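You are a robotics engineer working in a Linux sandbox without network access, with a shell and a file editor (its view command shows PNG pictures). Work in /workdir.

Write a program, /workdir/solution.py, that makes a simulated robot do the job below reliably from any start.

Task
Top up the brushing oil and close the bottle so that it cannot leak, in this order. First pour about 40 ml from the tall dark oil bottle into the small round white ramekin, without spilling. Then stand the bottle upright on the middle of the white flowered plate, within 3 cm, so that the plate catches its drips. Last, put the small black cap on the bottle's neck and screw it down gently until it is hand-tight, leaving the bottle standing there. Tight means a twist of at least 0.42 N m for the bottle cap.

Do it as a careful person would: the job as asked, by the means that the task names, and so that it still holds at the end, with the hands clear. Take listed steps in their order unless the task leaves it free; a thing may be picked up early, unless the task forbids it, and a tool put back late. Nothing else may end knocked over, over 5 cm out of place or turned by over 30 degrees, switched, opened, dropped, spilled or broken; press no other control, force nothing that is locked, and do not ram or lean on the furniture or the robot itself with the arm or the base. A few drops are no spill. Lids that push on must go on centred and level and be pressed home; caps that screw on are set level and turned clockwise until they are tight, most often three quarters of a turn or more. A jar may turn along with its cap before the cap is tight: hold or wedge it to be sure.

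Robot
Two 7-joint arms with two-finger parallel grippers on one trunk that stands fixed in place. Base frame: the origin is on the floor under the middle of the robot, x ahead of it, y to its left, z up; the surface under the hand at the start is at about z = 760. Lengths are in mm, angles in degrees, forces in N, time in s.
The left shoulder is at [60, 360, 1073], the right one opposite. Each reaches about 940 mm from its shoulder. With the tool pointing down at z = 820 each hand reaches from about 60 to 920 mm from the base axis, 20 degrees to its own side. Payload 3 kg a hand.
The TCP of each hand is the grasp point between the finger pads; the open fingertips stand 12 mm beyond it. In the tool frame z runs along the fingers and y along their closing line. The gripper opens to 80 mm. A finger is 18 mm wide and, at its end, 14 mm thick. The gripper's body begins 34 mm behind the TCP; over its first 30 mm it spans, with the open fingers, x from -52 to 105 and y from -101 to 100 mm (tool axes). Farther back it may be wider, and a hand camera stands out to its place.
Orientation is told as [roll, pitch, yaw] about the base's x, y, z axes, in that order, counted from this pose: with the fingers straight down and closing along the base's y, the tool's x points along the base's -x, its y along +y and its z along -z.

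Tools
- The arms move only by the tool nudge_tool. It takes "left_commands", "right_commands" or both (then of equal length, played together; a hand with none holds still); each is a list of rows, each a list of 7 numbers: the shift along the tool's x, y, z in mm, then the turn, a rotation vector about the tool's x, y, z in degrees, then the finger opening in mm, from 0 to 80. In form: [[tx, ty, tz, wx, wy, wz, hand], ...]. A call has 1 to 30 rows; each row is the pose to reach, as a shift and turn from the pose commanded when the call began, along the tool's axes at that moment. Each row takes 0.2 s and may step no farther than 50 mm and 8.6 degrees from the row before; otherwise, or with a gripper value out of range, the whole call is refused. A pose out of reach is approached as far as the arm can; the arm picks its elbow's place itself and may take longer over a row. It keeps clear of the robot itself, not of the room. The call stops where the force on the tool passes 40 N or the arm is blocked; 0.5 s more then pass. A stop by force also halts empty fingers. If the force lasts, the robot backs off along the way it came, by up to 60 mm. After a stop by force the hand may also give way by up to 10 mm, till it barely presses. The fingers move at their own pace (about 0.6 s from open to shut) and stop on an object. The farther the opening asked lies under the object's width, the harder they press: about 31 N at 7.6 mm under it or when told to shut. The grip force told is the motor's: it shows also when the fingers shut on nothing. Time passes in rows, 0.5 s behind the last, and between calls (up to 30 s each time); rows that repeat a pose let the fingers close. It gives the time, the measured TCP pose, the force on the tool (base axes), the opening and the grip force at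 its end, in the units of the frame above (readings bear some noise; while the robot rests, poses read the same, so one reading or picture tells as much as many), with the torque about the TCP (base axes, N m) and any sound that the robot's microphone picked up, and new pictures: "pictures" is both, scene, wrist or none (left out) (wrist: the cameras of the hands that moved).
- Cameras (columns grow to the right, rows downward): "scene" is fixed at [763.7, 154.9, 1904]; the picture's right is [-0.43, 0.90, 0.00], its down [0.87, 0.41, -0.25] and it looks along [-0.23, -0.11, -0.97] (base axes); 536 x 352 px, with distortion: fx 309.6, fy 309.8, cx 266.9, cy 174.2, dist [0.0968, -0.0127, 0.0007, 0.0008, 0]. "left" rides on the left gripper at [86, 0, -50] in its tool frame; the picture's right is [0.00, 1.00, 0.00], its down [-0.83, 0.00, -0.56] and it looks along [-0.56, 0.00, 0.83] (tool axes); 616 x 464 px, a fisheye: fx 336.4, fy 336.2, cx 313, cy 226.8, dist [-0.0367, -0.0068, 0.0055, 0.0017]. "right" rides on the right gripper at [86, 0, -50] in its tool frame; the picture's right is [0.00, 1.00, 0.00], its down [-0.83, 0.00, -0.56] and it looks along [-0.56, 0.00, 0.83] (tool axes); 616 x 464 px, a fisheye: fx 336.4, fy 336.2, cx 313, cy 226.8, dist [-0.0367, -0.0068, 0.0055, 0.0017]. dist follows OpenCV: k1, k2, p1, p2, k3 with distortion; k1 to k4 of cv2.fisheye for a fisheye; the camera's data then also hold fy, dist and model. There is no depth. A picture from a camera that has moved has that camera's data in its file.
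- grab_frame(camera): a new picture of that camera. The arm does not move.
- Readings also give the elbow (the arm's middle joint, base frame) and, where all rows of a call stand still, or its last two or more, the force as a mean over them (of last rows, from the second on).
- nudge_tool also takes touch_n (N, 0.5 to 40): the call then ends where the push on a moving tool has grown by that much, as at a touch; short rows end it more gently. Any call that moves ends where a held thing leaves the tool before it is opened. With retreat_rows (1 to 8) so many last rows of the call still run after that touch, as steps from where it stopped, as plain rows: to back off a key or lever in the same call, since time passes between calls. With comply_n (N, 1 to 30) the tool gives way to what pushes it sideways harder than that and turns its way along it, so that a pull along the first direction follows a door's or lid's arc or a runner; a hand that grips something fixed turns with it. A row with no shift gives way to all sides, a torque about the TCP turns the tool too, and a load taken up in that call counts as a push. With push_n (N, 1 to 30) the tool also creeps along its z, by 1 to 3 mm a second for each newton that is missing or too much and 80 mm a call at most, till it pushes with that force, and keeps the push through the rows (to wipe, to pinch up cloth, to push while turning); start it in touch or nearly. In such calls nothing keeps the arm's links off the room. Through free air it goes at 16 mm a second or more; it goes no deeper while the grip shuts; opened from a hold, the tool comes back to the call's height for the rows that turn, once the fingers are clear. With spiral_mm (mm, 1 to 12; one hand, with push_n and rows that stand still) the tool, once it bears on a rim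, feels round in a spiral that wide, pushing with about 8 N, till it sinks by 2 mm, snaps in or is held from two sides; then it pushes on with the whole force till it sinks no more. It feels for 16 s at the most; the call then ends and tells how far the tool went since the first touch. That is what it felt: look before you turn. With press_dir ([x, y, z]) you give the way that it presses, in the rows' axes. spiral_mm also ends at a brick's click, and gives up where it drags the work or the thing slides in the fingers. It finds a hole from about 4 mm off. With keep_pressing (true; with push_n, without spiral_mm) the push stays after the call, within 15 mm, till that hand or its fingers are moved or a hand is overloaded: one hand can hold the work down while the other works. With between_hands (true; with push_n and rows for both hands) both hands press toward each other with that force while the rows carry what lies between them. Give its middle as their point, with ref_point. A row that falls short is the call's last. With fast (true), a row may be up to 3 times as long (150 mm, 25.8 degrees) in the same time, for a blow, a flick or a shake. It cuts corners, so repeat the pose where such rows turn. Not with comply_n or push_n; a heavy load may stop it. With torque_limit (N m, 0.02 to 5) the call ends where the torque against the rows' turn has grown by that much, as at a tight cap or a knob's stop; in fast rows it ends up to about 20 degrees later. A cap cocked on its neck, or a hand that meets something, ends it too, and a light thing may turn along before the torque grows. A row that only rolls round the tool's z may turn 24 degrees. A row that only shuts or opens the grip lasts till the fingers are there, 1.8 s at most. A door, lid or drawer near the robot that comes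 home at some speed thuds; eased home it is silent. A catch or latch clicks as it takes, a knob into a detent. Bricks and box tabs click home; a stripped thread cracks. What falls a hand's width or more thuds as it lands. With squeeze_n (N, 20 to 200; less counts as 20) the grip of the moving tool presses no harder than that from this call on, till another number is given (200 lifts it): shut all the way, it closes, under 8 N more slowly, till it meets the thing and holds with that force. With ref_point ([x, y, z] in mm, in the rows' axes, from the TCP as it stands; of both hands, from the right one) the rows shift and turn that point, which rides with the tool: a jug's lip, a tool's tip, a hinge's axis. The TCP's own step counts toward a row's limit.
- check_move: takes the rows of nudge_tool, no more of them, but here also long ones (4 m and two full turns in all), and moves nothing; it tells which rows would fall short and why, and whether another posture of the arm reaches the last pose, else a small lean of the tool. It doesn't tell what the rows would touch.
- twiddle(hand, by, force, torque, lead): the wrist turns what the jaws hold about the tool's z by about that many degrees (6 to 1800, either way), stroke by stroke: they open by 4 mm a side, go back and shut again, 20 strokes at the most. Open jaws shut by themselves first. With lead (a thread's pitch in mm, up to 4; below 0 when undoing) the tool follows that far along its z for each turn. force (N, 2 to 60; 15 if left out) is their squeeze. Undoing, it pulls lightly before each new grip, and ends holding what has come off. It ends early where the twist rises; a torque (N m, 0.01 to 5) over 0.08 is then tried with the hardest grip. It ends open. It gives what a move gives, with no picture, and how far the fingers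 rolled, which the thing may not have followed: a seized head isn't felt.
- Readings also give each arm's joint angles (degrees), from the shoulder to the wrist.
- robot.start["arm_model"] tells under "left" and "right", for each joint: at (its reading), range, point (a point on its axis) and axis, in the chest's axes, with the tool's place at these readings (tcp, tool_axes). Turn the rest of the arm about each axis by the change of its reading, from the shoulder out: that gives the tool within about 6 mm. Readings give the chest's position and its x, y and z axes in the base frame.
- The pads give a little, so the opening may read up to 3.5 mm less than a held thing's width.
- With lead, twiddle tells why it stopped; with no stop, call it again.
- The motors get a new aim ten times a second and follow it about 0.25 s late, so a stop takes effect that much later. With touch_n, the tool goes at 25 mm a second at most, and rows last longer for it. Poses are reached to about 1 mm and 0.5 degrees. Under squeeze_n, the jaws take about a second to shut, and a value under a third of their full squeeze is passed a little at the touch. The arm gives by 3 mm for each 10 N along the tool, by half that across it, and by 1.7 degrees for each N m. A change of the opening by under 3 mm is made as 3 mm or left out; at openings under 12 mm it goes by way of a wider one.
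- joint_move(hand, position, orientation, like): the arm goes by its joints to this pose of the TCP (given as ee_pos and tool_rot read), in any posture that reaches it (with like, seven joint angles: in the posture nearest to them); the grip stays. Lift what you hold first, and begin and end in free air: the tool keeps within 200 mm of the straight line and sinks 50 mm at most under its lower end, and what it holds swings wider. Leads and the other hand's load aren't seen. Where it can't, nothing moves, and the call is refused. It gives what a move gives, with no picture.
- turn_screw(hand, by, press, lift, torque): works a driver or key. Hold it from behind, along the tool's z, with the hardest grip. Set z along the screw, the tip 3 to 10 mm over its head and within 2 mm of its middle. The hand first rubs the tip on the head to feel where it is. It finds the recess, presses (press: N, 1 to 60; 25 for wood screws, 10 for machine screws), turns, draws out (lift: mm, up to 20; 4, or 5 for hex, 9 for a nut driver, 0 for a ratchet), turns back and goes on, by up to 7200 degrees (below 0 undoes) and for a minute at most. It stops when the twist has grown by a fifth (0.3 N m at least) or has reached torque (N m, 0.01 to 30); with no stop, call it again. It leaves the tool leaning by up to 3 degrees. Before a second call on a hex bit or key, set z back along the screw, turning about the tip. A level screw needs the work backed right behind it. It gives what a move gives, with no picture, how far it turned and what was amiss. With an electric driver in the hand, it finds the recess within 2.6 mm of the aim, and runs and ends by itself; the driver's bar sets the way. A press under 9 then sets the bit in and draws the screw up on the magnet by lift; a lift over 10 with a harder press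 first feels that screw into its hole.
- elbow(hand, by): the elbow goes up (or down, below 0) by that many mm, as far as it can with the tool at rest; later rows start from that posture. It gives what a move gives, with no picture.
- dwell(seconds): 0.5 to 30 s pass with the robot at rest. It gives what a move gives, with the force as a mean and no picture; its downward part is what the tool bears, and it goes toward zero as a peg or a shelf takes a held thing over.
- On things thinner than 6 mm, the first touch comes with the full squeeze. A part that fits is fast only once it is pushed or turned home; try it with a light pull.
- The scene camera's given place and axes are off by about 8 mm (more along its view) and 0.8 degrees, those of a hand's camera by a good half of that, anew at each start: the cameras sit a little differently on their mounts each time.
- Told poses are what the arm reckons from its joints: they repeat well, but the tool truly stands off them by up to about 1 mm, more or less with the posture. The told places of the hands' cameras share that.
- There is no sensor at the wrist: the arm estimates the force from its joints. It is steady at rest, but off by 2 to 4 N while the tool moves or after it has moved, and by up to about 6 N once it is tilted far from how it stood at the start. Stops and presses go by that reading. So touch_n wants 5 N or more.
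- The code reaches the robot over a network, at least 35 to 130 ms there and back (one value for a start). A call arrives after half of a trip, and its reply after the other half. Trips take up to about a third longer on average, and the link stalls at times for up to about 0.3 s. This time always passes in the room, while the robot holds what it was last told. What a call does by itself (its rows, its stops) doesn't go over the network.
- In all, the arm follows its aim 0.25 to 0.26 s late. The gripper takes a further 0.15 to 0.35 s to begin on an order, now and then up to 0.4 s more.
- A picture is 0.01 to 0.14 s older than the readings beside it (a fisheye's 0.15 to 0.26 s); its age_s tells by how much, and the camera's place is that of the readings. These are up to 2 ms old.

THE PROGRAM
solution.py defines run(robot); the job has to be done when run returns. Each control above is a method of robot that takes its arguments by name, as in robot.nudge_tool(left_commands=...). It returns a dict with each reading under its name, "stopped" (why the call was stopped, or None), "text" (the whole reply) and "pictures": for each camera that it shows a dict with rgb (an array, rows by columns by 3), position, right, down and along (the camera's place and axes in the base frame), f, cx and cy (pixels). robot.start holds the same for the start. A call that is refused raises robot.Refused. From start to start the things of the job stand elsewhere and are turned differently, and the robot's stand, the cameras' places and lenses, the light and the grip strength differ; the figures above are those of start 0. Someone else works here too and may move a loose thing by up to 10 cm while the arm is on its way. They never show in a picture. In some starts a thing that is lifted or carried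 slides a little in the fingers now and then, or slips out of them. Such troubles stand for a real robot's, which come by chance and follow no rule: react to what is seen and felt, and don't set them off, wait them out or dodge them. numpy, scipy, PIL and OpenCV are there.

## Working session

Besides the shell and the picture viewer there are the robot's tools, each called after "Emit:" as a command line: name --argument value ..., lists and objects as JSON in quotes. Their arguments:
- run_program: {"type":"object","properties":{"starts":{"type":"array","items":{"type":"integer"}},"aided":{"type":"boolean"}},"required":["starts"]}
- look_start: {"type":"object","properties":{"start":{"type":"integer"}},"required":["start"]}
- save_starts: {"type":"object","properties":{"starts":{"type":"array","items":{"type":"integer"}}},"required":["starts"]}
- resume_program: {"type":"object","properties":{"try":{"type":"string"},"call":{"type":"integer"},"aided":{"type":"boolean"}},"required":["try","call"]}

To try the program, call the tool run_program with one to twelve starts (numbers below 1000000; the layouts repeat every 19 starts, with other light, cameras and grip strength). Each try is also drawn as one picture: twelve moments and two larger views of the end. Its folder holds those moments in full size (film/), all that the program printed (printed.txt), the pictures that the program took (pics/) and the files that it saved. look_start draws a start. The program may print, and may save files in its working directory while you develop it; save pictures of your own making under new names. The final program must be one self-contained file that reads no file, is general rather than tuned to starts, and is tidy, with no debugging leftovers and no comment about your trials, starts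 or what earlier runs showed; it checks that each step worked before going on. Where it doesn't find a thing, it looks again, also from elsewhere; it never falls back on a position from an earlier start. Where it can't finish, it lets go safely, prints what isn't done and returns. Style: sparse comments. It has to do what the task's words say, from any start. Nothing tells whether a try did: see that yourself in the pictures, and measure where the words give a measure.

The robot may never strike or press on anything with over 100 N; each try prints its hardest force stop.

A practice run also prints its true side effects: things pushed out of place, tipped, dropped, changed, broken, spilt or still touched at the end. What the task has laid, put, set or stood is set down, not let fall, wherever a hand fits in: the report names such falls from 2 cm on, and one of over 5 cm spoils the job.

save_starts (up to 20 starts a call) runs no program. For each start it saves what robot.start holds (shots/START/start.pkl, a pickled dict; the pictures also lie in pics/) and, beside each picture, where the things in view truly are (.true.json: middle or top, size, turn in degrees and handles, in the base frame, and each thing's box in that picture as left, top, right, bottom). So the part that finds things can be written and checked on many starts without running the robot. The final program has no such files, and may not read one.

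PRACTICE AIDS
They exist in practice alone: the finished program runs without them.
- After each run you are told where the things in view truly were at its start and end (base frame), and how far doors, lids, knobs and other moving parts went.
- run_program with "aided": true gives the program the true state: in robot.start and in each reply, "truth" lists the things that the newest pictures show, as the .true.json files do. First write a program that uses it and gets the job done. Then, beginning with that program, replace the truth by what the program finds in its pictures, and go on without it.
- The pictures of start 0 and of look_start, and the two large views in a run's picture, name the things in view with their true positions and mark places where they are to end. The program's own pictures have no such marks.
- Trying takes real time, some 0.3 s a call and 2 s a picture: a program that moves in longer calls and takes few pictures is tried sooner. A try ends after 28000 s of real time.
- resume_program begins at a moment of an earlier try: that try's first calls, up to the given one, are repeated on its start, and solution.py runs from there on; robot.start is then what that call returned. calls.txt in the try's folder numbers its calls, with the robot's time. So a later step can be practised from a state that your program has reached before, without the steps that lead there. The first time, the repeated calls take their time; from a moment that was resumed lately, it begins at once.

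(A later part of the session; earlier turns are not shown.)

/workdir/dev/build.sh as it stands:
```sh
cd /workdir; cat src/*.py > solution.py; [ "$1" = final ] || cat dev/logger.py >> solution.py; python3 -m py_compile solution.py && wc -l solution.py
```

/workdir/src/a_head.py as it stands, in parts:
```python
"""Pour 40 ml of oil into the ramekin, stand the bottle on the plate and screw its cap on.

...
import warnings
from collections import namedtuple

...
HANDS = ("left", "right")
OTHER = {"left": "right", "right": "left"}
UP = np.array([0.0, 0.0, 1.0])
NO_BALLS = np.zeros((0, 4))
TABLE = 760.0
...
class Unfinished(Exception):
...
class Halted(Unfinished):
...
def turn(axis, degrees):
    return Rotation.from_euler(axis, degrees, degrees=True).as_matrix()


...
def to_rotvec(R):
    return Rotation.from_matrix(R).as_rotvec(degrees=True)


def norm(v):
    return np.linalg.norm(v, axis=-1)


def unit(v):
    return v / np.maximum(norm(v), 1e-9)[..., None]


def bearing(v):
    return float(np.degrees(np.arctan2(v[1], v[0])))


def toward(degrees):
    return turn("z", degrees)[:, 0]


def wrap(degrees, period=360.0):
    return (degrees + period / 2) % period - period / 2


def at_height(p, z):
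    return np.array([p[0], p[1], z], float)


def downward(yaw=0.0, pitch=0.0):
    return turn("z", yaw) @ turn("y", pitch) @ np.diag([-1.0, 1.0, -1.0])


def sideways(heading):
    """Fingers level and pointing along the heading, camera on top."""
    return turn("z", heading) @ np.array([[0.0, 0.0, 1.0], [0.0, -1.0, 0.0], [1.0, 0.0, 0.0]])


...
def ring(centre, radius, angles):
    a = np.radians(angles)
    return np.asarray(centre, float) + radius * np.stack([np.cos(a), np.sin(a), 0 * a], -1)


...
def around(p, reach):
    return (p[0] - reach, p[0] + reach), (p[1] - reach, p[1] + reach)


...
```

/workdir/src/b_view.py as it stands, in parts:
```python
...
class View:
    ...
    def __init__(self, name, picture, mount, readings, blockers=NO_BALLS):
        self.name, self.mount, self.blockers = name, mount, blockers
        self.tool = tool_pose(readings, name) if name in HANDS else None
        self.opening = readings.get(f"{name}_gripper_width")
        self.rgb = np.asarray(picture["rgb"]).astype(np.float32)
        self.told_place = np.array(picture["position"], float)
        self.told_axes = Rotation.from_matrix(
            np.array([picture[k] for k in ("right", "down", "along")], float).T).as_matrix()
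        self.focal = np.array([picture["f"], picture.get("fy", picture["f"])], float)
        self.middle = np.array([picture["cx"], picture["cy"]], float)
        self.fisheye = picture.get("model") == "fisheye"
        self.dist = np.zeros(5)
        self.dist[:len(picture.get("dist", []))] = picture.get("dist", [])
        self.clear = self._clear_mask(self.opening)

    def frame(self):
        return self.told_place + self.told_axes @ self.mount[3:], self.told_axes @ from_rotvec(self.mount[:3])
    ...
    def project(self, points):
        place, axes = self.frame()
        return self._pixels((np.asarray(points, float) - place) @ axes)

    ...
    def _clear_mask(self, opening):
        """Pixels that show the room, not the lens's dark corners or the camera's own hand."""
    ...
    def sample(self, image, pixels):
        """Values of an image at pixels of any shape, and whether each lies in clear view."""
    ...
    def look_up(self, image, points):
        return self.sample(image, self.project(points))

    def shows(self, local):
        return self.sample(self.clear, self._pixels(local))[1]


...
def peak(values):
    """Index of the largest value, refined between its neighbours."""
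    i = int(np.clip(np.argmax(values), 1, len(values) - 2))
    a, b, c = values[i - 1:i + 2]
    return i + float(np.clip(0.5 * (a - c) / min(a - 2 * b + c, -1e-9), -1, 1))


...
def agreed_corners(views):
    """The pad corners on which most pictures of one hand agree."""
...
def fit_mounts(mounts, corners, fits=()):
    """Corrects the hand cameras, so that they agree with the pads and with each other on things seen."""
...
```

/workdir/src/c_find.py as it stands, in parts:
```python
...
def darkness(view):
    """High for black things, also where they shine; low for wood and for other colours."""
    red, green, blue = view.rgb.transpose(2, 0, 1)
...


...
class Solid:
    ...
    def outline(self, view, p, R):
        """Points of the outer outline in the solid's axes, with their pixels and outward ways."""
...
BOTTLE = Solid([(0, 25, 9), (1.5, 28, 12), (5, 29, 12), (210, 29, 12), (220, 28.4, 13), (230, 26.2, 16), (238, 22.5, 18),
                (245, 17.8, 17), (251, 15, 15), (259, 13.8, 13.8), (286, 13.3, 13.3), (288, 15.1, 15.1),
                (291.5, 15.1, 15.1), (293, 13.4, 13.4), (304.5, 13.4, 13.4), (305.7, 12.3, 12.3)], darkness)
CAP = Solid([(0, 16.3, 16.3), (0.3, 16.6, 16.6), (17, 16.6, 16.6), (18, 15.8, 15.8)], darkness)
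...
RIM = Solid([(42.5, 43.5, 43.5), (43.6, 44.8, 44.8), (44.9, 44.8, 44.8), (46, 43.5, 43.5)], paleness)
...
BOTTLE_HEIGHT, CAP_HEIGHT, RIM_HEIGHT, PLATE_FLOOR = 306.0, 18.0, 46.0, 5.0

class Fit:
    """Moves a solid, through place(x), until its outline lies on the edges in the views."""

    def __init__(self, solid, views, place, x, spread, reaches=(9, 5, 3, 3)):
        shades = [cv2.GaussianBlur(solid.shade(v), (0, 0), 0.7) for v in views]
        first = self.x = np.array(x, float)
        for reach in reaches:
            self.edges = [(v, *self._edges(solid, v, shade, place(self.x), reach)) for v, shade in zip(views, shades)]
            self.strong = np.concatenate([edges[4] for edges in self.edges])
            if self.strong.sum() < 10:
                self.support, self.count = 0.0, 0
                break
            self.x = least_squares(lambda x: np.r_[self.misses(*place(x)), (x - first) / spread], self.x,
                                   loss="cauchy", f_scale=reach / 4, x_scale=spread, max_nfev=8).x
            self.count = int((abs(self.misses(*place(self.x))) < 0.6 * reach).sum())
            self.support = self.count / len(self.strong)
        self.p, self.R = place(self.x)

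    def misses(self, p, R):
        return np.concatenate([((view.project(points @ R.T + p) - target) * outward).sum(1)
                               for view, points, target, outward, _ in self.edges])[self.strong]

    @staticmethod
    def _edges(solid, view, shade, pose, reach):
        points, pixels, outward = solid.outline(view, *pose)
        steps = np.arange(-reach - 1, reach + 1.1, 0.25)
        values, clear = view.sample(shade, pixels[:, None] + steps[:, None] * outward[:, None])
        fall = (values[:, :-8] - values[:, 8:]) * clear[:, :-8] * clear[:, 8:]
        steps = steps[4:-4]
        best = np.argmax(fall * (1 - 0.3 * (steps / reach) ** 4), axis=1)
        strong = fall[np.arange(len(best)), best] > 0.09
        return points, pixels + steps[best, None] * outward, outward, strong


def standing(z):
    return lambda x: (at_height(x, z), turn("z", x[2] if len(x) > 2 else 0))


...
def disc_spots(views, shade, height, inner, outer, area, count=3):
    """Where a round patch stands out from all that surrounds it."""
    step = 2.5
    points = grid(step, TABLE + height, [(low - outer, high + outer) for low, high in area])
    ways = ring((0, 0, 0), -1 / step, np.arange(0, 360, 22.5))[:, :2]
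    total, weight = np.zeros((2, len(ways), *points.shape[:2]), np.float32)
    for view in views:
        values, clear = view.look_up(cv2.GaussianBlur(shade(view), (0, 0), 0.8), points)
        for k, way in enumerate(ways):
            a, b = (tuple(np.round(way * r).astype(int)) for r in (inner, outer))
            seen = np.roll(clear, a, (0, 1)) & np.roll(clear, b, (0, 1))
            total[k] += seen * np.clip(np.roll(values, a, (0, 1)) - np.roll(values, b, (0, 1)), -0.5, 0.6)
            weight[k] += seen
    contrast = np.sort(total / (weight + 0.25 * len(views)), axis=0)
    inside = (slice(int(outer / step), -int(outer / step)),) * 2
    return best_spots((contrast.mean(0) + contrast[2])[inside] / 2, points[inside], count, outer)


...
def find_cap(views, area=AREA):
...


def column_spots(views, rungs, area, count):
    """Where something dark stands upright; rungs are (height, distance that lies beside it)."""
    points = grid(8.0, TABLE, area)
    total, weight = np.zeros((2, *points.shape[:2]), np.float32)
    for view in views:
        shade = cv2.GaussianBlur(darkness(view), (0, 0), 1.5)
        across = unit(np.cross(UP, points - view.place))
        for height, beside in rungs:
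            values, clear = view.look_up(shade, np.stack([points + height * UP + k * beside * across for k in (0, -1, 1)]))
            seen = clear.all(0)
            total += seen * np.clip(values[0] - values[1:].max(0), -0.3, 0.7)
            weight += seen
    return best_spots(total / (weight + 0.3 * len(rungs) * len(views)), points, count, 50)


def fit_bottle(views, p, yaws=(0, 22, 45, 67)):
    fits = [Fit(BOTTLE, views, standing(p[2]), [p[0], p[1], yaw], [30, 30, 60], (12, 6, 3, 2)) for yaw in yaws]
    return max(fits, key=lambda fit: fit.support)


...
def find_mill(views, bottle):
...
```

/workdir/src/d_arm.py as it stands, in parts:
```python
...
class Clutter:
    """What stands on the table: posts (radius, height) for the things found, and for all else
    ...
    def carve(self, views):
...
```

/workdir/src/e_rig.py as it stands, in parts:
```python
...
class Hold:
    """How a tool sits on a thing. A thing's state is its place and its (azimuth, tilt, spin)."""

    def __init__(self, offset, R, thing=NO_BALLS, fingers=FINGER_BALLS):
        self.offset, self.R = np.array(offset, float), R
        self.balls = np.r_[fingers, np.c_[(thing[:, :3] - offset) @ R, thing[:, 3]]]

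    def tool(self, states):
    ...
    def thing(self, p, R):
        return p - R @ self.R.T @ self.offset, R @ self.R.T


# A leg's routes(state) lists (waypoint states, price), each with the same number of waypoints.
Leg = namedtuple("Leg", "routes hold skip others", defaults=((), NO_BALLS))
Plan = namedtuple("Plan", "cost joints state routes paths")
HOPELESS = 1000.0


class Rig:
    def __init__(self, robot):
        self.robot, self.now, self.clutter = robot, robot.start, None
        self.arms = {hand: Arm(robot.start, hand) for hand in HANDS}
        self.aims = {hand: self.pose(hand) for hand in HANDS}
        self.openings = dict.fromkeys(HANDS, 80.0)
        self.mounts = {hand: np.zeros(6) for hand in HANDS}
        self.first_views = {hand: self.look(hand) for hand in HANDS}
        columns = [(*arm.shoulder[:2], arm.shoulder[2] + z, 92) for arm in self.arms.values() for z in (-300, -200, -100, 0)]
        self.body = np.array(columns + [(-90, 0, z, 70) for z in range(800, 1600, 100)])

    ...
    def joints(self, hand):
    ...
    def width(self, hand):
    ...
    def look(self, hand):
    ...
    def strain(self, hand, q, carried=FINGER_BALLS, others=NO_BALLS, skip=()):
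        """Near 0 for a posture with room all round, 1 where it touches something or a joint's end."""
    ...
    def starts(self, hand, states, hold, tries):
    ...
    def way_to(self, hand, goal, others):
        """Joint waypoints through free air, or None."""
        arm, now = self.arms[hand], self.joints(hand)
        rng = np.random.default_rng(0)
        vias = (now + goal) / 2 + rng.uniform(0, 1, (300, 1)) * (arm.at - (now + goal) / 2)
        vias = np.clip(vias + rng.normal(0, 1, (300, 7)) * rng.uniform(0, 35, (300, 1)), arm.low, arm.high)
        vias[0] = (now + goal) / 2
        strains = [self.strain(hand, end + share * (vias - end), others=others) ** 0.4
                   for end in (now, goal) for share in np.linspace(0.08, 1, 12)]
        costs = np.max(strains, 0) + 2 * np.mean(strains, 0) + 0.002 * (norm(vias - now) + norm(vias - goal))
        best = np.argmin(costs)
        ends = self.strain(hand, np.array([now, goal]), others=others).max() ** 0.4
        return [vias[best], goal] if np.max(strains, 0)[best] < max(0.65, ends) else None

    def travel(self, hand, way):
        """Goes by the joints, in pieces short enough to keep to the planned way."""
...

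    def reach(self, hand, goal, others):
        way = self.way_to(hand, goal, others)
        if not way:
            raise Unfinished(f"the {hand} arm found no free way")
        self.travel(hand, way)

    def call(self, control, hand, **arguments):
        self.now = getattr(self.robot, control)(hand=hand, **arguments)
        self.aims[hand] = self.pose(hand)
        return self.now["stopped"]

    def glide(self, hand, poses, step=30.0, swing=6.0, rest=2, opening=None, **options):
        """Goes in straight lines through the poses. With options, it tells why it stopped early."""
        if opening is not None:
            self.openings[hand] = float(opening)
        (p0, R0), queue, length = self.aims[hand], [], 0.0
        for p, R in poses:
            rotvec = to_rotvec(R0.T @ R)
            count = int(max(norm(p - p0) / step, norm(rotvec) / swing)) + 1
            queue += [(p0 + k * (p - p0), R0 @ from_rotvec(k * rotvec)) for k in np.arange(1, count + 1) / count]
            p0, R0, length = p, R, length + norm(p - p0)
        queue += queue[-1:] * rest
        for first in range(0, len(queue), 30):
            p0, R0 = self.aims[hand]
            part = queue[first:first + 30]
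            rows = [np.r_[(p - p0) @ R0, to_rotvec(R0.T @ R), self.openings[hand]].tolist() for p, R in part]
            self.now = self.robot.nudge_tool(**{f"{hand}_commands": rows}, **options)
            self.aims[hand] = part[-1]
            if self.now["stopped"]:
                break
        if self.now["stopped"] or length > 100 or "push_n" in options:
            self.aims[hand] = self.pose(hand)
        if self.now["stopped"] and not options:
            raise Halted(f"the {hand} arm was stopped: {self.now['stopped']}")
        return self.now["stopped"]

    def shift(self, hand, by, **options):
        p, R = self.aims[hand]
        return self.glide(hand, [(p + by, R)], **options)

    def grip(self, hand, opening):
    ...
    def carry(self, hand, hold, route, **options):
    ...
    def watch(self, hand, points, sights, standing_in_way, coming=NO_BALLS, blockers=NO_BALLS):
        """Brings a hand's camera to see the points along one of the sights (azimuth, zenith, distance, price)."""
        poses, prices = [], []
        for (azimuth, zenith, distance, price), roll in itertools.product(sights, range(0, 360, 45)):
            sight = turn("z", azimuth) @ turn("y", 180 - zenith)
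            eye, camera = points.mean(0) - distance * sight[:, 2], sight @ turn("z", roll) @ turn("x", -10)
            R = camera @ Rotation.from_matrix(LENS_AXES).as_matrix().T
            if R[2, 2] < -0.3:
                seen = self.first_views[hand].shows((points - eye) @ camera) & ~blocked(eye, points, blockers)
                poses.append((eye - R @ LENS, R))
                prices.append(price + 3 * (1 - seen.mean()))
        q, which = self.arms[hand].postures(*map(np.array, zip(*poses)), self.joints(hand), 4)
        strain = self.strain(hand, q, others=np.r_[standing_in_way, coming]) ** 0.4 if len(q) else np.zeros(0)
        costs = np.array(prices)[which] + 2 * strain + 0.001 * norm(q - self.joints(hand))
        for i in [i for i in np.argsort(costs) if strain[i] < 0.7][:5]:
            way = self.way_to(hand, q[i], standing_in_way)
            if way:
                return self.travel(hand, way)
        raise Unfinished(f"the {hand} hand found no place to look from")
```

```bash
cd /workdir && git init -q 2>/dev/null; printf 'runs\nshots\ntmp\npics\nstart0\n__pycache__\n' > .gitignore; git add -A >/dev/null 2>&1; git -c user.name=x -c user.email=x@x commit -qm wip 2>/dev/null
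python3 - <<'EOF'
p='/workdir/src/c_find.py'; s=open(p).read()
old=s[s.index("class Fit:"):s.index("def standing(z)")]
new='''class Fit:
    """Moves a solid, through place(x), until its outline lies on the edges in the views."""

    def __init__(self, solid, views, place, x, spread, reaches=(9, 5, 3, 3)):
        shades = [view.shaded(solid.shade, 0.7) for view in views]
        first = self.x = np.array(x, float)
        for reach in reaches:
            self.edges = [(v, *self._edges(solid, v, shade, *place(self.x), reach)) for v, shade in zip(views, shades)]
            self.strong = np.concatenate([edges[4] for edges in self.edges])
            if self.strong.sum() < 10:
                self.support, self.count = 0.0, 0
                break
            self.x = least_squares(lambda x: np.r_[self.misses(*place(x)), (x - first) / spread], self.x,
                                   loss="cauchy", f_scale=reach / 4, x_scale=spread, max_nfev=8).x
            self.count = int((abs(self.misses(*place(self.x))) < 0.6 * reach).sum())
            self.support = self.count / len(self.strong)
        self.p, self.R = place(self.x)

    def misses(self, p, R):
        return np.concatenate([((view.project(points @ R.T + p) - target) * outward).sum(1)
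                               for view, points, target, outward, _ in self.edges])[self.strong]

    @staticmethod
    def _edges(solid, view, shade, p, R, reach):
        points, pixels, outward = solid.outline(view, p, R)
        zoom = np.maximum(260 / norm(points @ R.T + p - view.place), 1)[:, None]
        steps = np.arange(-reach - 1, reach + 1.1, 0.25)
        values, clear = view.sample(shade, pixels[:, None] + steps[:, None] * (zoom * outward)[:, None])
        fall = (values[:, :-8] - values[:, 8:]) * clear[:, :-8] * clear[:, 8:]
        steps = steps[4:-4]
        best = np.argmax(fall * (1 - 0.3 * (steps / reach) ** 4), axis=1)
        strong = fall[np.arange(len(best)), best] > 0.09
        return points, pixels + steps[best, None] * zoom * outward, outward / zoom, strong


'''
s=s.replace(old,new)
s=s.replace("cv2.GaussianBlur(shade(view), (0, 0), 0.8)","view.shaded(shade, 0.7)").replace("cv2.GaussianBlur(darkness(view), (0, 0), 1.5)","view.shaded(darkness, 1.5)")
s=s.replace('''def fit_bottle(views, p, yaws=(0, 22, 45, 67)):''','''def fit_bottle(views, p, yaws=(0, 22, 45, 67)):''')
open(p,'w').write(s)

p='/workdir/src/b_view.py'; s=open(p).read()
s=s.replace('''    def shows(self, local):''','''    def shaded(self, shade, blur):
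        if (shade, blur) not in self.shades:
            self.shades[shade, blur] = cv2.GaussianBlur(shade(self), (0, 0), blur)
        return self.shades[shade, blur]

    def shows(self, local):''')
s=s.replace('''        self.clear = self._clear_mask(self.opening)
''','''        self.clear = self._clear_mask(self.opening)
        self.shades = {}
''')
open(p,'w').write(s)

p='/workdir/src/e_rig.py'; s=open(p).read()
s=s.replace('''        return p - R @ self.R.T @ self.offset, R @ self.R.T
''','''        return p - R @ self.R.T @ self.offset, R @ self.R.T

    def state(self, p, R):
        place, axes = self.thing(p, R)
        if axes[2, 2] > 0.996:
            return np.r_[place, bearing(axes[:, 0]), 0, 0]
        return np.r_[place, Rotation.from_matrix(axes).as_euler("ZYZ", degrees=True)]

    def refitted(self, p, R, place, axes):
        """The same hold, with the tool at (p, R) and the thing at (place, axes)."""
        return Hold((p - place) @ axes, axes.T @ R, self.shape, self.fingers)
''')
s=s.replace('''    def __init__(self, offset, R, thing=NO_BALLS, fingers=FINGER_BALLS):
        self.offset, self.R = np.array(offset, float), R
        self.balls = np.r_[fingers, np.c_[(thing[:, :3] - offset) @ R, thing[:, 3]]]
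''','''    def __init__(self, offset, R, shape=NO_BALLS, fingers=FINGER_BALLS):
        self.offset, self.R, self.shape, self.fingers = np.array(offset, float), R, shape, fingers
        self.balls = np.r_[fingers, np.c_[(shape[:, :3] - offset) @ R, shape[:, 3]]]
''')
s=s.replace('''        self.now = getattr(self.robot, control)(hand=hand, **arguments)
        self.aims[hand] = self.pose(hand)
        return self.now["stopped"]
''','''        self.order(control, hand=hand, **arguments)
        self.aims[hand] = self.pose(hand)
        return self.now["stopped"]

    def order(self, control, **arguments):
        try:
            self.now = getattr(self.robot, control)(**arguments)
        except self.robot.Refused as refusal:
            raise Halted(f"a move was refused: {refusal}") from None
''')
s=s.replace('''self.now = self.robot.nudge_tool(**{f"{hand}_commands": rows}, **options)''','''self.order("nudge_tool", **{f"{hand}_commands": rows}, **options)''')
old=s[s.index('''            if self.now["stopped"]:
                break'''):s.index("    def shift(")]
s=s.replace(old,'''            short = norm(self.pose(hand)[0] - part[-1][0]) > 12 and "push_n" not in options
            if stopped := self.now["stopped"] or short and "it fell short":
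                break
        if stopped or length > 100 or "push_n" in options:
            self.aims[hand] = self.pose(hand)
        if stopped and not options:
            raise Halted(f"the {hand} arm was stopped: {stopped}")
        return stopped

''')
s=s.replace('''        rng = np.random.default_rng(0)
        vias = (now''','''        rng = self.random
        vias = (now''')
s=s.replace('''        self.openings = dict.fromkeys(HANDS, 80.0)
''','''        self.openings = dict.fromkeys(HANDS, 80.0)
        self.random = np.random.default_rng(0)
''')
old=s[s.index("    def reach("):s.index("    def call(")]
s=s.replace(old,'''    def reach(self, hand, goals, others):
        """Goes to the first of the postures to which a free way is found."""
        for goal in np.repeat(goals, 3, axis=0):
            if way := self.way_to(hand, goal, others):
                return self.travel(hand, way)
        raise Unfinished(f"the {hand} arm found no free way")

''')
old=s[s.index("        for i in [i for i in np.argsort(costs)"):]
s=s.replace(old,'''        self.reach(hand, [q[i] for i in np.argsort(costs) if strain[i] < 0.7][:8], standing_in_way)


''')
open(p,'w').write(s)
EOF
cat > src/f_routes.py <<'EOF'
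# ---------------------------------------------------------------- holds and routes

# The bottle's state is that of its middle, the cap's that of its foot.
MIDDLE = BOTTLE_HEIGHT / 2
BOTTLE_BALLS = np.array([(0, 0, z - MIDDLE, 36 if z < 230 else 17) for z in (25, 70, 115, 160, 205, 258, 292)])
KNUCKLE_BALLS = np.array([(0, y, -26, 12) for y in (-44, 44)], float)
BOTTLE_LIFT, CAP_LIFT, OVER_NECK, SEAT_DEPTH = 125.0, 200.0, 50.0, 10.0
POUR_TILTS, SAFE_TILT = np.array([66.0, 74.0, 82.0, 90.0, 98.0]), 48.0
FIRST_TURN = 100.0


def at_bottle(height, lean=6.0, shape=NO_BALLS):
    return Hold((-4, 0, height - MIDDLE), turn("y", lean) @ sideways(0), shape)


def at_cap(lean):
    return Hold((0, 0, 15 + abs(lean) / 12), downward(0, lean), fingers=KNUCKLE_BALLS)


# A low grip is near the balance point. The steadying one is as high as leaves room for the cap.
CARRY_HOLDS = [(at_bottle(134), 0.0), (at_bottle(147), 0.7)]
STEADY = at_bottle(188, 0)


def upright(p, heading):
    return np.r_[p, heading, 0, 0]


def raised(state, by, back=0.0):
    return state + np.r_[by * UP - back * toward(state[3]), 0, 0, 0]


def turned(state, by):
    return state + np.array([0, 0, 0, by, 0, 0])


def single(*moves):
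    """One route only: moves (up, back) from where it begins."""
    return lambda state: [([state] + [raised(state, *move) for move in moves], 0.0)]


def approach(state):
    """From above the bottle's top, down beside it, and in."""
    return [raised(state, up, back) for up, back in ((240, 130), (80, 130), (15, 80), (0, 45), (0, 0))]


def pour_states(clutter, azimuth, spin):
    """The mouth stays just short of the ramekin's middle, as low as the bottle's body allows."""
    axes = Rotation.from_euler("ZY", [(azimuth, tilt) for tilt in POUR_TILTS], degrees=True).apply(UP)
    mouths = clutter.places["ramekin"] - 9 * toward(azimuth) + (RIM_HEIGHT + np.arange(40, 260, 4.0))[:, None] * UP
    middles = mouths[:, None] - MIDDLE * axes
    balls = middles[:, :, None] + BOTTLE_BALLS[:, 2:3] * axes[:, None]
    radii = np.broadcast_to(BOTTLE_BALLS[:, 3:], (*balls.shape[:-1], 1))
    lowest = np.argmax(clutter.gap(np.concatenate([balls, radii], -1), ["bottle"]) > 18, axis=0)
    return np.array([np.r_[middles[k, i], azimuth, POUR_TILTS[i], spin] for i, k in enumerate(lowest)])


def above_ramekin(pour):
    return np.r_[at_height(pour[0], max(pour[0, 2], TABLE + BOTTLE_LIFT + 130)), pour[0, 3], SAFE_TILT, pour[0, 5]]


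def crossings(state, goal):
    """Ways over the dishes to a goal, as (halfway state, whole turns added to the goal, price)."""
    for turns in range(-720, 721, 360):
        if abs((goal - state)[[3, 5]].sum() + turns) < 215:
            for tilt, up in ((SAFE_TILT / 2, 10), (SAFE_TILT - 5, 10), (SAFE_TILT / 2, 150)):
                halfway = raised((state + turned(goal, turns)) / 2, up)
                halfway[4] = tilt
                yield halfway, turns, up / 1000


def to_ramekin(clutter):
    pours = [pour_states(clutter, azimuth, spin) for azimuth in range(-180, 180, 20) for spin in (-40, 0, 40)]

    def routes(state):
        for pour in pours:
            high = (pour[-2, 2] - TABLE - RIM_HEIGHT - 40) / 40
            for halfway, turns, price in crossings(state, above_ramekin(pour)):
                yield [state, halfway, *turned([above_ramekin(pour), *pour], turns)], price + high + abs(pour[0, 5]) / 400
    return routes


def tilt_back(clutter):
    def routes(state):
        pour = pour_states(clutter, state[3], state[5])
        yield [*pour[::-1], above_ramekin(pour)], 0.0
    return routes


def bottle_over(foot):
    def routes(state):
        for heading in range(-180, 180, 15):
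            goal = upright(foot + (MIDDLE + BOTTLE_LIFT) * UP, heading)
            for halfway, turns, price in crossings(state, goal):
                yield [state, halfway, turned(goal, turns)], price
    return routes


def cap_onto(spot):
    def routes(state):
        height = TABLE + PLATE_FLOOR + BOTTLE_HEIGHT + OVER_NECK
        for change in range(-180, 181, 15):
            goal = upright(spot, state[3] + change)
            yield [state, raised(state, height - state[2]), raised(goal, height - goal[2]), goal], 0.0
    return routes


def first_turn(state):
    for back in range(-120, 241, 20):
        yield [state, turned(state, back), turned(state, back - FIRST_TURN)], abs(back) / 2000


def sights(zeniths, distances, price=lambda azimuth: 0.0):
    return [(a, z, d, price(a)) for a, z, d in itertools.product(range(0, 360, 20), zeniths, distances)]


EOF
cat > src/g_job.py <<'EOF'
# ---------------------------------------------------------------- the job

PORTION_ML = 40.0
TIGHT_NM = 0.6
THREAD_LEAD = 3.6
BOTTLE_WIDTH, CAP_WIDTH = 58.0, 32.5
TOURS = {"left": [((520, 200, 1220), 0, 25), ((740, 270, 1200), -85, 5), ((520, 300, 1170), -35, -15)],
         "right": [((440, -330, 1220), 0, 25), ((700, -380, 1200), 75, 5), ((430, -430, 1150), 40, -15)]}
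FINDERS = {"bottle": find_bottle, "plate": find_plate, "ramekin": find_ramekin, "cap": find_cap}


class Gauge:
    """Reads what was added to the ramekin off its far wall, from a camera that stands still."""

    RADIUS, HEIGHTS = 38.0, np.arange(4, 40, 0.2)

    def __init__(self, view, ramekin):
        angles = bearing(ramekin - view.place) + np.arange(-46, 47, 2.0)
        self.wall = ring(ramekin, self.RADIUS, angles)[:, None] + self.HEIGHTS[:, None] * UP
        self.level = self.HEIGHTS[np.argmax(np.median(self._rises(view), axis=0) * (self.HEIGHTS < 33))]
        self.zero = self._level(view)

    def _rises(self, view):
        blue = view.look_up(cv2.GaussianBlur(view.rgb[..., 2], (0, 0), 0.7), self.wall)[0]
        return ndimage.gaussian_filter1d(np.log(blue + 20), 3, axis=1, order=1)

    def _level(self, view):
        rises = self._rises(view) * (abs(self.HEIGHTS - self.level - 1) < 4.5)
        levels = np.sort(np.interp([peak(rise) for rise in rises], range(len(self.HEIGHTS)), self.HEIGHTS))
        self.level = levels[len(levels) // 4:-len(levels) // 4].mean()
        return self.level

    def added(self, view):
        return (self._level(view) - self.zero) * np.pi * self.RADIUS ** 2 / 1000


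class Job:
    def __init__(self, robot):
        self.rig = Rig(robot)
        self.places, self.origins, self.holds = {}, {}, {}
        self.bottle_yaw, self.poured, self.seat, self.screwed = 0.0, 0.0, None, 0.0
        self.carrier, self.state, self.lookout = "right", None, None

    @property
    def helper(self):
        return OTHER[self.carrier]

    # Looking

    def survey(self):
        rig = self.rig
        seen = {hand: [rig.first_views[hand]] for hand in HANDS}
        for hand in HANDS:
            for p, yaw, pitch in TOURS[hand]:
                rig.glide(hand, [(np.array(p, float), downward(yaw, pitch))], step=45, swing=8, rest=3)
                seen[hand].append(rig.look(hand))
        views = seen["left"] + seen["right"]
        corners = {hand: agreed_corners(seen[hand]) for hand in HANDS}
        fits = []
        for _ in range(3):
            fit_mounts(rig.mounts, corners, [fit for fit in fits if fit])
            fits = [self.note(name, FINDERS[name](views)) for name in ("bottle", "plate", "ramekin")]
        self.note("cap", find_cap(views))
        self.note("mill", find_mill(views, self.places.get("bottle", np.zeros(3))))
        rig.clutter = Clutter(views, self.places)

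    def note(self, name, fit):
        if fit:
            self.places[name] = fit.p
            if name == "bottle":
                self.bottle_yaw = fit.x[2]
        print("  note", name, fit and (fit.x, round(fit.support, 2), fit.count))
        return fit

    def refind(self, name, views):
        if name == "bottle":
            fit = fit_bottle(views, self.places[name], self.bottle_yaw + np.array([0, -8, 8]))
            if fit.support > 0.6:
                return self.note(name, fit)
        return self.note(name, FINDERS[name](views, around(self.places[name], 130)))

    def search(self, name):
        """Looks the table over patch by patch, nearest to the thing's last place first."""
        patches = np.array([(x, y, TABLE) for x in (780, 400) for y in (150, -100, -350)])
        views = []
        for patch in patches[np.argsort(norm(patches - self.places.get(name, patches[0])))]:
            self.watch(ring(patch, 170, range(0, 360, 45)), sights([20, 40], [450, 580]))
            views.append(self.rig.look(self.helper))
            if self.note(name, FINDERS[name](views[-2:], around(patch, 260))):
                return
        raise Unfinished(f"the {name} was not found")

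    def know(self, *names):
        for name in names:
            if name not in self.places:
                self.search(name)

    def balls(self, hand):
        return self.rig.balls(hand, self.holds.get(hand, STEADY).balls)

    def watch(self, points, options, path=None):
        """Brings the helper to see the points, out of the way of the carrier's coming path."""
        self.lookout = points, options, path
        now = self.balls(self.carrier)
        hold = self.holds.get(self.carrier, at_bottle(140, shape=BOTTLE_BALLS))
        swept = now[None] if path is None else self.rig.arms[self.carrier].balls(path, hold.balls)
        last = swept[-1]
        blockers = last[cdist(last[:, :3], points).min(1) > last[:, 3]]
        self.rig.watch(self.helper, points, options, now, swept.reshape(-1, 4), blockers)

    def watch_bottle(self, foot, heading, path=None):
        axis = foot + np.arange(0, BOTTLE_HEIGHT + BOTTLE_LIFT, 30.0)[:, None] * UP
        from_the_side = sights([45, 58], [400, 480], lambda azimuth: np.cos(np.radians(azimuth - heading)) ** 2)
        self.watch(np.r_[axis, ring(foot, 100, range(0, 360, 45))], from_the_side, path)

    def observe(self, measure, view=None):
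        """Measures in the helper's picture, from other sides if need be; None if it never works."""
        view = view or self.rig.look(self.helper)
        for _ in range(2):
            if result := measure(view):
                return result
            points, options, path = self.lookout
            failed = bearing(points.mean(0) - view.place)
            self.watch(points, [(a, z, d + 25, price + 3 * (abs(wrap(a - failed)) < 35)) for a, z, d, price in options], path)
            view = self.rig.look(self.helper)
        return measure(view)

    def has_moved(self, name, slack, view=None):
        before = self.places[name]
        if not self.observe(lambda view: self.refind(name, [view]), view):
            self.search(name)
            return True
        return norm(self.places[name] - before) > slack

    # Holding and letting go

    def holding(self, hand):
        return abs(self.rig.width(hand) - (BOTTLE_WIDTH if hand == self.carrier else CAP_WIDTH)) < 5

    def lift_off(self, name, hand, hold):
        self.holds[hand], self.origins[name] = hold, self.places.pop(name)

    def release(self, hand, opening=80.0):
        self.rig.grip(hand, opening)
        self.holds.pop(hand, None)

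    def set_down(self, name, hand, height, force):
        """Lowers what the hand holds until it bears on something, about that far below, and lets go."""
        stopped = self.holding(hand) and self.rig.shift(hand, -(height + 12) * UP, step=2.5, rest=0, touch_n=force)
        place, axes = self.holds[hand].thing(*self.rig.pose(hand))
        print("  set down", name, stopped and stopped[:90], place)
        on_plate = norm((place - self.places["plate"])[:2]) < 60
        self.places[name] = at_height(place, TABLE + PLATE_FLOOR * on_plate)
        if name == "bottle":
            self.bottle_yaw = bearing(axes[:, 0])
        self.release(hand, 80 if name == "bottle" else 60)

    def put_back(self, name, hand, routes, force):
        rig, hold, origin = self.rig, self.holds[hand], self.origins[name]
        state = hold.state(*rig.pose(hand))
        over = [p for p in (origin, self.places["plate"]) if norm((state[:3] - p)[:2]) < 25 and not state[4]]
        if self.holding(hand) and not over:
            plan = self.plan_from(hand, state, [Leg(routes(origin), hold, others=self.balls(OTHER[hand]))])
            rig.carry(hand, hold, plan.routes[0][:3], step=22, swing=4.5)
        foot = hold.thing(*rig.pose(hand))[0][2] - MIDDLE * (name == "bottle")
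        self.set_down(name, hand, foot - TABLE, force)

    def withdraw(self, hand):
        """Takes an empty hand out from among the things."""
        p, R = self.rig.aims[hand]
        back = -unit(at_height(R[:, 2], 0))
        if abs(R[2, 2]) < 0.3 and norm((p - self.places.get("bottle", p))[:2]) < 60:
            self.rig.glide(hand, [(p + 70 * back, R), (p + 90 * back + 60 * UP, R)], step=20)
        elif self.rig.clutter.gap(np.r_[p, 0][None, None])[0] < 60:
            self.rig.shift(hand, 90 * UP, step=20)

    def let_go(self):
        if self.helper in self.holds:
            self.put_back("cap", self.helper, cap_onto, 6)
        if self.carrier in self.holds and "bottle" not in self.places:
            self.put_back("bottle", self.carrier, bottle_over, 9)
        for hand in (self.helper, self.carrier):
            if self.rig.openings[hand] < 50:
                self.release(hand, 80 if hand == self.carrier else 52)
            self.withdraw(hand)

    def plan_from(self, hand, state, legs):
        """Plans the first leg, with an eye to as many of the later ones as can be had."""
        for count in range(len(legs), 0, -1):
            if plan := self.rig.plan(hand, [(0.0, self.rig.joints(hand), state)], legs[:count]):
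                print("  plan", count, len(legs), round(plan.cost, 2), plan.routes[0][-1])
                return plan
        raise Unfinished(f"there is no free way for the {hand} hand")

    # Taking the bottle

    def plate_legs(self, hold):
        return [Leg(bottle_over(self.places["plate"] + PLATE_FLOOR * UP), hold, ["bottle"]),
                Leg(single((-BOTTLE_LIFT, 0)), Hold(hold.offset, hold.R), ["bottle"]),
                Leg(single((0, 70), (60, 90)), STEADY, ["bottle"])]

    def pour_legs(self, hold):
        return [Leg(routes(self.rig.clutter), hold, ["bottle"]) for routes in (to_ramekin, tilt_back)] + self.plate_legs(hold)

    def plan_grasp(self, hands, holds, later_legs):
        """Squarely on two faces if that can be had; the hand that is nearer to the cap is spared."""
        rig, options = self.rig, []
        for skew in (0, 13, -13):
            for hand, (hold, price), quarter in itertools.product(hands, holds, range(0, 360, 90)):
                way = approach(upright(self.places["bottle"] + MIDDLE * UP, wrap(self.bottle_yaw + quarter + skew)))
                if abs(wrap(way[0][3] - bearing(way[0][:3] - rig.arms[hand].shoulder))) < 135:
                    route = [*way, raised(way[-1], BOTTLE_LIFT)]
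                    legs = [Leg(lambda _: [(route, price + 0.7 * (hand == "left"))], hold, ["bottle"]),
                            *later_legs(Hold(hold.offset, hold.R, BOTTLE_BALLS))]
                    if plan := rig.plan(hand, rig.starts(hand, way[:1], hold, 200), legs):
                        options.append((hand, hold, plan))
            if options:
                return min(options, key=lambda option: option[2].cost)
        raise Unfinished("no hand can get at the bottle")

    def take_bottle(self, hands, holds, later_legs):
        rig = self.rig
        for _ in range(5):
            hand, hold, plan = self.plan_grasp(hands, holds, later_legs)
            self.carrier, planned, yaw = hand, plan.routes[0][-2], self.bottle_yaw
            print("  grasp", hand, hold.offset[2] + MIDDLE, planned, round(plan.cost, 2))
            self.watch_bottle(self.places["bottle"], planned[3], plan.paths[0])
            rig.reach(hand, plan.paths[0][:1], self.balls(self.helper))
            behind = [plan.routes[0][0]]
            for step in range(1, 6):
                fit = self.refind("bottle", [rig.look(h) for h in (HANDS if step < 5 else [self.helper])])
                state = upright(self.places["bottle"] + MIDDLE * UP, planned[3] + wrap(self.bottle_yaw - yaw, 90))
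                if not fit or norm((state - planned)[:2]) > 9 or abs((state - planned)[3]) > 12:
                    break
                if step < 5:
                    behind.append(approach(state)[step])
                    rig.carry(hand, hold, behind[-1:], step=20, opening=80)
            else:
                rig.grip(hand, 0)
                if self.holding(hand):
                    self.holds[hand], self.state = hold, behind[-1]
                    return
                self.release(hand)
            rig.carry(hand, hold, behind[::-1])
            if not fit:
                self.has_moved("bottle", 0)
        raise Unfinished("the bottle could not be gripped")

    def pick_up_bottle(self, later_legs):
        self.know("bottle", "ramekin", "plate")
        for _ in range(5):
            self.take_bottle(HANDS, CARRY_HOLDS, later_legs)
            hand, hold, standing_state = self.carrier, self.holds[self.carrier], self.state
            self.lift_off("bottle", hand, Hold(hold.offset, hold.R, BOTTLE_BALLS))
            with suppress(Halted):
                if all(self.move_bottle([raised(standing_state, up)], step=15) or self.check_bottle() for up in (35, BOTTLE_LIFT)):
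                    return
            self.let_go()
            self.has_moved("bottle", 0)
        raise Unfinished("the bottle kept slipping")

    def move_bottle(self, route, step=22, rest=2):
        self.rig.carry(self.carrier, self.holds[self.carrier], route, step=step, swing=4.5, rest=rest)
        self.state = np.array(route[-1])

    def check_bottle(self, view=None):
        """Takes in how far the bottle has slid and swung in the fingers, and tells whether it is held well."""
        hand = self.carrier
        pose, hold = self.rig.pose(hand), self.holds[hand]
        axes, height = hold.thing(*pose)[1], hold.offset[2] + MIDDLE

        def place(x):
            swung = axes @ turn("y", x[3])
            return pose[0] + swung @ [x[1], x[2], -x[0]], swung @ turn("z", x[4])

        def measure(view):
            fits = []
            for slid in range(0, 70, 14):
                fits.append(Fit(BOTTLE, [view], place, [height + slid, 4, 0, 0, 0], [15, 2, 1, 4, 3], (12, 6, 3, 2)))
                if fits[-1].support > 0.85:
                    break
            fit = max(fits, key=lambda fit: fit.support)
            print("  held", fit.x, [round(f.support, 2) for f in fits], fit.count)
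            return fit if fit.support > 0.5 and fit.count > 40 else None

        fit = self.holding(hand) and self.observe(measure, view)
        if not fit:
            return False
        hold = self.holds[hand] = hold.refitted(*pose, fit.p + MIDDLE * fit.R[:, 2], fit.R @ turn("z", -fit.x[4]))
        return fit.x[0] < 158 and abs(np.degrees(np.arcsin(-hold.R[2, 2])) - 6) < 6

    # Pouring

    def pour(self):
        for _ in range(8):
            if self.poured > PORTION_ML - 4:
                return print(f"Poured {self.poured:.0f} ml.")
            if self.carrier not in self.holds:
                self.pick_up_bottle(self.pour_legs)
            plan = self.plan_from(self.carrier, self.state, self.pour_legs(self.holds[self.carrier]))
            ramekin, (azimuth, _, spin) = self.places["ramekin"], plan.routes[0][-1][3:]
            inside = ring(ramekin + 20 * UP, Gauge.RADIUS, range(0, 360, 30))
            facing_mouth = sights([40, 50], [230, 290], lambda a: (wrap(a - azimuth - 180) ** 2 / 65 ** 2 - 1) ** 2 / 3)
            self.watch(np.r_[inside, ring(ramekin + 80 * UP, 70, range(0, 360, 60))], facing_mouth, plan.paths[0])
            if self.has_moved("ramekin", 15):
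                continue
            self.move_bottle(plan.routes[0][:3])
            if self.has_moved("ramekin", 6):
                continue
            states = pour_states(self.rig.clutter, azimuth, spin)
            try:
                self.move_bottle(states[:1])
                self.check_bottle()
                if not self.has_moved("ramekin", 6):
                    self.trickle(states)
            finally:
                self.move_bottle([*states[POUR_TILTS < self.state[4]][::-1], above_ramekin(states)])
        raise Unfinished(f"only {self.poured:.0f} ml were poured")

    def trickle(self, states):
        """Tips the bottle bit by bit, going by the rise of the oil. Ends early if the ramekin moves."""
        rig, ramekin, before = self.rig, self.places["ramekin"], self.poured
        gauge = Gauge(rig.look(self.helper), ramekin)

        def tip(tilt, rest=0):
            self.move_bottle([[np.interp(tilt, POUR_TILTS, column) for column in states.T]], rest=rest)
            view = rig.look(self.helper)
            rim = Fit(RIM, [view], standing(TABLE), ramekin[:2], [10, 10], (5, 3))
            in_place = rim.support > 0.45 and norm(rim.p - ramekin) < 2
            if in_place:
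                self.poured = before + gauge.added(view)
            print("  tip", round(tilt, 2), rig.now["clock"], round(self.poured, 1), round(gauge.level, 2), round(rim.support, 2))
            return in_place

        tilt, readings = POUR_TILTS[0] + 2, []
        while tip(tilt):
            readings.append((rig.now["clock"], self.poured))
            (then, earlier), missing = readings[-3:][0], PORTION_ML - self.poured
            flow = (self.poured - earlier) / max(rig.now["clock"] - then, 1.0)
            if missing < 0.6 * flow:
                tip(tilt - 7, rest=10)
                return
            if self.poured - before < 1.5:
                tilt += np.interp(tilt, [72, 84], [1.8, 0.55])
            else:
                tilt += np.clip(0.12 * (np.clip(missing / 4, 2, 4) - flow), -0.5, 0.25)
            if tilt > POUR_TILTS[-1] or not self.holding(self.carrier):
                raise Unfinished(f"the bottle gave only {self.poured:.0f} ml")

    # Standing the bottle on the plate

    def bring_to_plate(self):
        for _ in range(6):
            plan = self.plan_from(self.carrier, self.state, self.plate_legs(self.holds[self.carrier]))
            above = plan.routes[0][-1]
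            self.watch_bottle(self.places["plate"], above[3], np.concatenate(plan.paths[:2]))
            if self.has_moved("plate", 15):
                continue
            self.move_bottle(plan.routes[0])
            for height in (45, 12):
                view = self.rig.look(self.helper)
                self.check_bottle(view)
                if self.has_moved("plate", 8, view):
                    self.move_bottle([above])
                    break
                self.move_bottle([upright(self.places["plate"] + (PLATE_FLOOR + MIDDLE + height) * UP, above[3])], step=12)
            else:
                return self.set_down("bottle", self.carrier, height + 5, 9)
        raise Unfinished("the plate did not stay put")

    def off_centre(self):
        fit = self.observe(lambda view: self.refind("bottle", [view]))
        if not fit:
            raise Unfinished("the bottle is not seen standing")
        return norm((fit.p - self.places["plate"])[:2])

    def stand_on_plate(self):
        if self.carrier not in self.holds:
            self.pick_up_bottle(self.plate_legs)
        self.bring_to_plate()
        if (off := self.off_centre()) > 20:
            raise Unfinished(f"the bottle stands {off:.0f} mm from the plate's middle")
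        print(f"The bottle stands {off:.0f} mm from the plate's middle.")

    # The cap

    def plan_cap(self, hand, others):
        rig, options = self.rig, [(HOPELESS, None, None)]
        seat = self.places["bottle"] + (BOTTLE_HEIGHT - SEAT_DEPTH) * UP
        above = [upright(self.places["cap"] + CAP_LIFT * UP, yaw) for yaw in range(-180, 180, 10)]
        for lean in (0, 10, -10, 18, -18, 26, 34, 40):
            hold = at_cap(lean)
            legs = [Leg(single((-CAP_LIFT, 0), (0, 0)), hold, ["cap"], others), Leg(cap_onto(seat), hold, ["cap"], others),
                    Leg(first_turn, at_cap(0), ["cap"], others)]
            if plan := rig.plan(hand, rig.starts(hand, above, hold, 6), legs):
                options.append((plan.cost + abs(lean) / 100, hold, plan))
        return min(options, key=lambda option: option[0])

    def steady_bottle(self, hand):
        rig = self.rig
        if hand != self.carrier:
            self.let_go()
        if hand in self.holds:
            return
        p, R = rig.pose(hand)
        if norm((p - self.places["bottle"])[:2]) < 15 and abs(R[2, 2]) < 0.3:
            rig.carry(hand, STEADY, [upright(self.places["bottle"] + MIDDLE * UP, bearing(R[:, 2]))], step=15)
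            rig.grip(hand, 0)
            self.holds[hand] = STEADY
        if not (hand in self.holds and self.holding(hand)):
            self.let_go()
            self.take_bottle([hand], [(STEADY, 0.0)], lambda hold: [])

    def pick_up_cap(self):
        rig = self.rig
        for _ in range(5):
            self.know("cap")
            self.watch(ring(self.places["cap"], 90, range(0, 360, 45)), sights([15, 35, 50], [330, 430, 560]))
            view = rig.look(self.helper)
            rig.clutter.carve([view])
            self.has_moved("cap", 0, view)
            costs = {hand: self.plan_cap(hand, NO_BALLS)[0] + (hand == self.carrier) for hand in HANDS}
            print("  cap costs", costs)
            self.steady_bottle(max(HANDS, key=costs.get) if min(costs.values()) < HOPELESS else self.carrier)
            hand, planned = self.helper, self.places["cap"]
            cost, hold, plan = self.plan_cap(hand, self.balls(self.carrier))
            if not plan:
                raise Unfinished("no hand can get at the cap")
            rig.reach(hand, plan.paths[0][:1], self.balls(self.carrier))
            above = plan.routes[0][0]
            print("  cap plan", hand, round(cost, 2), hold.offset, above, plan.state)
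            for height in (90, 35, 0):
                if not self.refind("cap", [rig.look(hand)]) or norm(self.places["cap"] - planned) > 12:
                    break
                rig.carry(hand, hold, [upright(self.places["cap"] + height * UP, above[3])], step=15, opening=60)
            else:
                rig.grip(hand, 0)
                self.lift_off("cap", hand, hold)
            with suppress(Halted):
                rig.carry(hand, hold, [above], step=20)
                if hand in self.holds and self.check_cap():
                    return
            if hand in self.holds:
                self.put_back("cap", hand, cap_onto, 6)
            rig.carry(hand, hold, [above], step=20)
        raise Unfinished("the cap could not be picked up")

    def check_cap(self):
        """Takes in how the cap sits in the fingers, and tells whether it is held well."""
        hand = self.helper
        pose, hold = self.rig.pose(hand), self.holds[hand]
        foot, axes = hold.thing(*pose)
        fit = Fit(CAP, [self.rig.look(hand)], lambda x: (foot + axes @ x, axes), [0, 0, 0], [2, 0.3, 3], (6, 3, 2, 2))
        print("  cap held", fit.x, round(fit.support, 2), fit.count, self.rig.width(hand))
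        if fit.support > 0.7:
            self.holds[hand] = hold.refitted(*pose, fit.p, axes)
        return self.holding(hand) and self.holds[hand].offset[2] < 23

    def seat_cap(self):
        rig, hand = self.rig, self.helper
        hold, others = self.holds[hand], self.balls(self.carrier)
        neck = self.places["bottle"] + BOTTLE_HEIGHT * UP
        legs = [Leg(cap_onto(neck - SEAT_DEPTH * UP), hold, (), others), Leg(first_turn, at_cap(0), (), others)]
        route = self.plan_from(hand, hold.state(*rig.pose(hand)), legs).routes[0]
        rig.carry(hand, hold, route[:-1])
        for _ in range(3):
            self.check_cap()
            self.refind("bottle", [rig.look(hand)])
            hold, neck = self.holds[hand], at_height(self.places["bottle"], neck[2])
            rig.carry(hand, hold, [upright(neck + 8 * UP, route[-1][3])], step=10)
            rig.shift(hand, -(SEAT_DEPTH + 14) * UP, step=1.5, rest=0, touch_n=6)
            touched = hold.thing(*rig.pose(hand))[0]
            rig.shift(hand, 0.0, rest=4, push_n=8, spiral_mm=6, press_dir=(-UP @ rig.aims[hand][1]).tolist())
            foot = hold.thing(*rig.pose(hand))[0]
            print("  seat", touched - neck, foot - neck)
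            if not self.holding(hand):
                break
            if max(neck[2], touched[2]) - foot[2] > SEAT_DEPTH / 2:
                self.seat = upright(at_height(foot, neck[2] - SEAT_DEPTH), route[-1][3])
                return self.release(hand, 52)
            rig.carry(hand, hold, route[-2:-1], step=10)
        raise Unfinished("the cap would not go onto the neck")

    def screw_cap(self):
        rig, hand, hold = self.rig, self.helper, at_cap(0)
        route = self.plan_from(hand, self.seat, [Leg(first_turn, hold, (), self.balls(self.carrier))]).routes[0]
        rig.carry(hand, hold, route[:2], swing=8)
        rig.grip(hand, 0)
        if not self.holding(hand):
            raise Unfinished("the cap is not on the neck")
        before = rig.pose(hand)
        stopped = rig.carry(hand, hold, route[1:], swing=8, push_n=6, torque_limit=0.35)
        self.screwed = to_rotvec(before[1].T @ rig.pose(hand)[1])[2]
        print("  first", stopped, self.screwed, rig.pose(hand)[0] - before[0], rig.now[f"{hand}_contact_force"])
        stopped = rig.call("twiddle", hand, by=720, force=25, torque=TIGHT_NM, lead=THREAD_LEAD)
        rig.openings[hand] = 52.0
        print("  twiddle", stopped, {k: v for k, v in rig.now.items() if not k.startswith(("left_", "right_", "text", "chest", "truth"))})
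        print("  sank", rig.pose(hand)[0] - before[0])
        rig.look(hand)

    def close_bottle(self):
        self.pick_up_cap()
        self.seat_cap()
        self.screw_cap()

    def step_back(self):
        self.let_go()
        for hand in (self.helper, self.carrier):
            with suppress(Unfinished):
                self.rig.reach(hand, [self.rig.arms[hand].at], self.balls(OTHER[hand]))


def run(robot):
    job = Job(robot)
    steps = {"pour the oil": job.pour, "stand the bottle on the plate": job.stand_on_plate, "screw on the cap": job.close_bottle}
    job.survey()
    setbacks = []
    while steps and len(setbacks) < 4:
        name = next(iter(steps))
        try:
            steps[name]()
            del steps[name]
        except Unfinished as setback:
            setbacks.append(setback)
            print("Setback:", setback)
            with suppress(Unfinished):
                job.let_go()
    with suppress(Unfinished):
        job.step_back()
    print(f"Not done: {'; '.join(steps)} ({setbacks[-1]})." if steps else "Done.")
EOF
sed -i 's/^from collections import namedtuple/from collections import namedtuple\nfrom contextlib import suppress/' src/a_head.py
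sh dev/build.sh
```

```text
1470 solution.py
```

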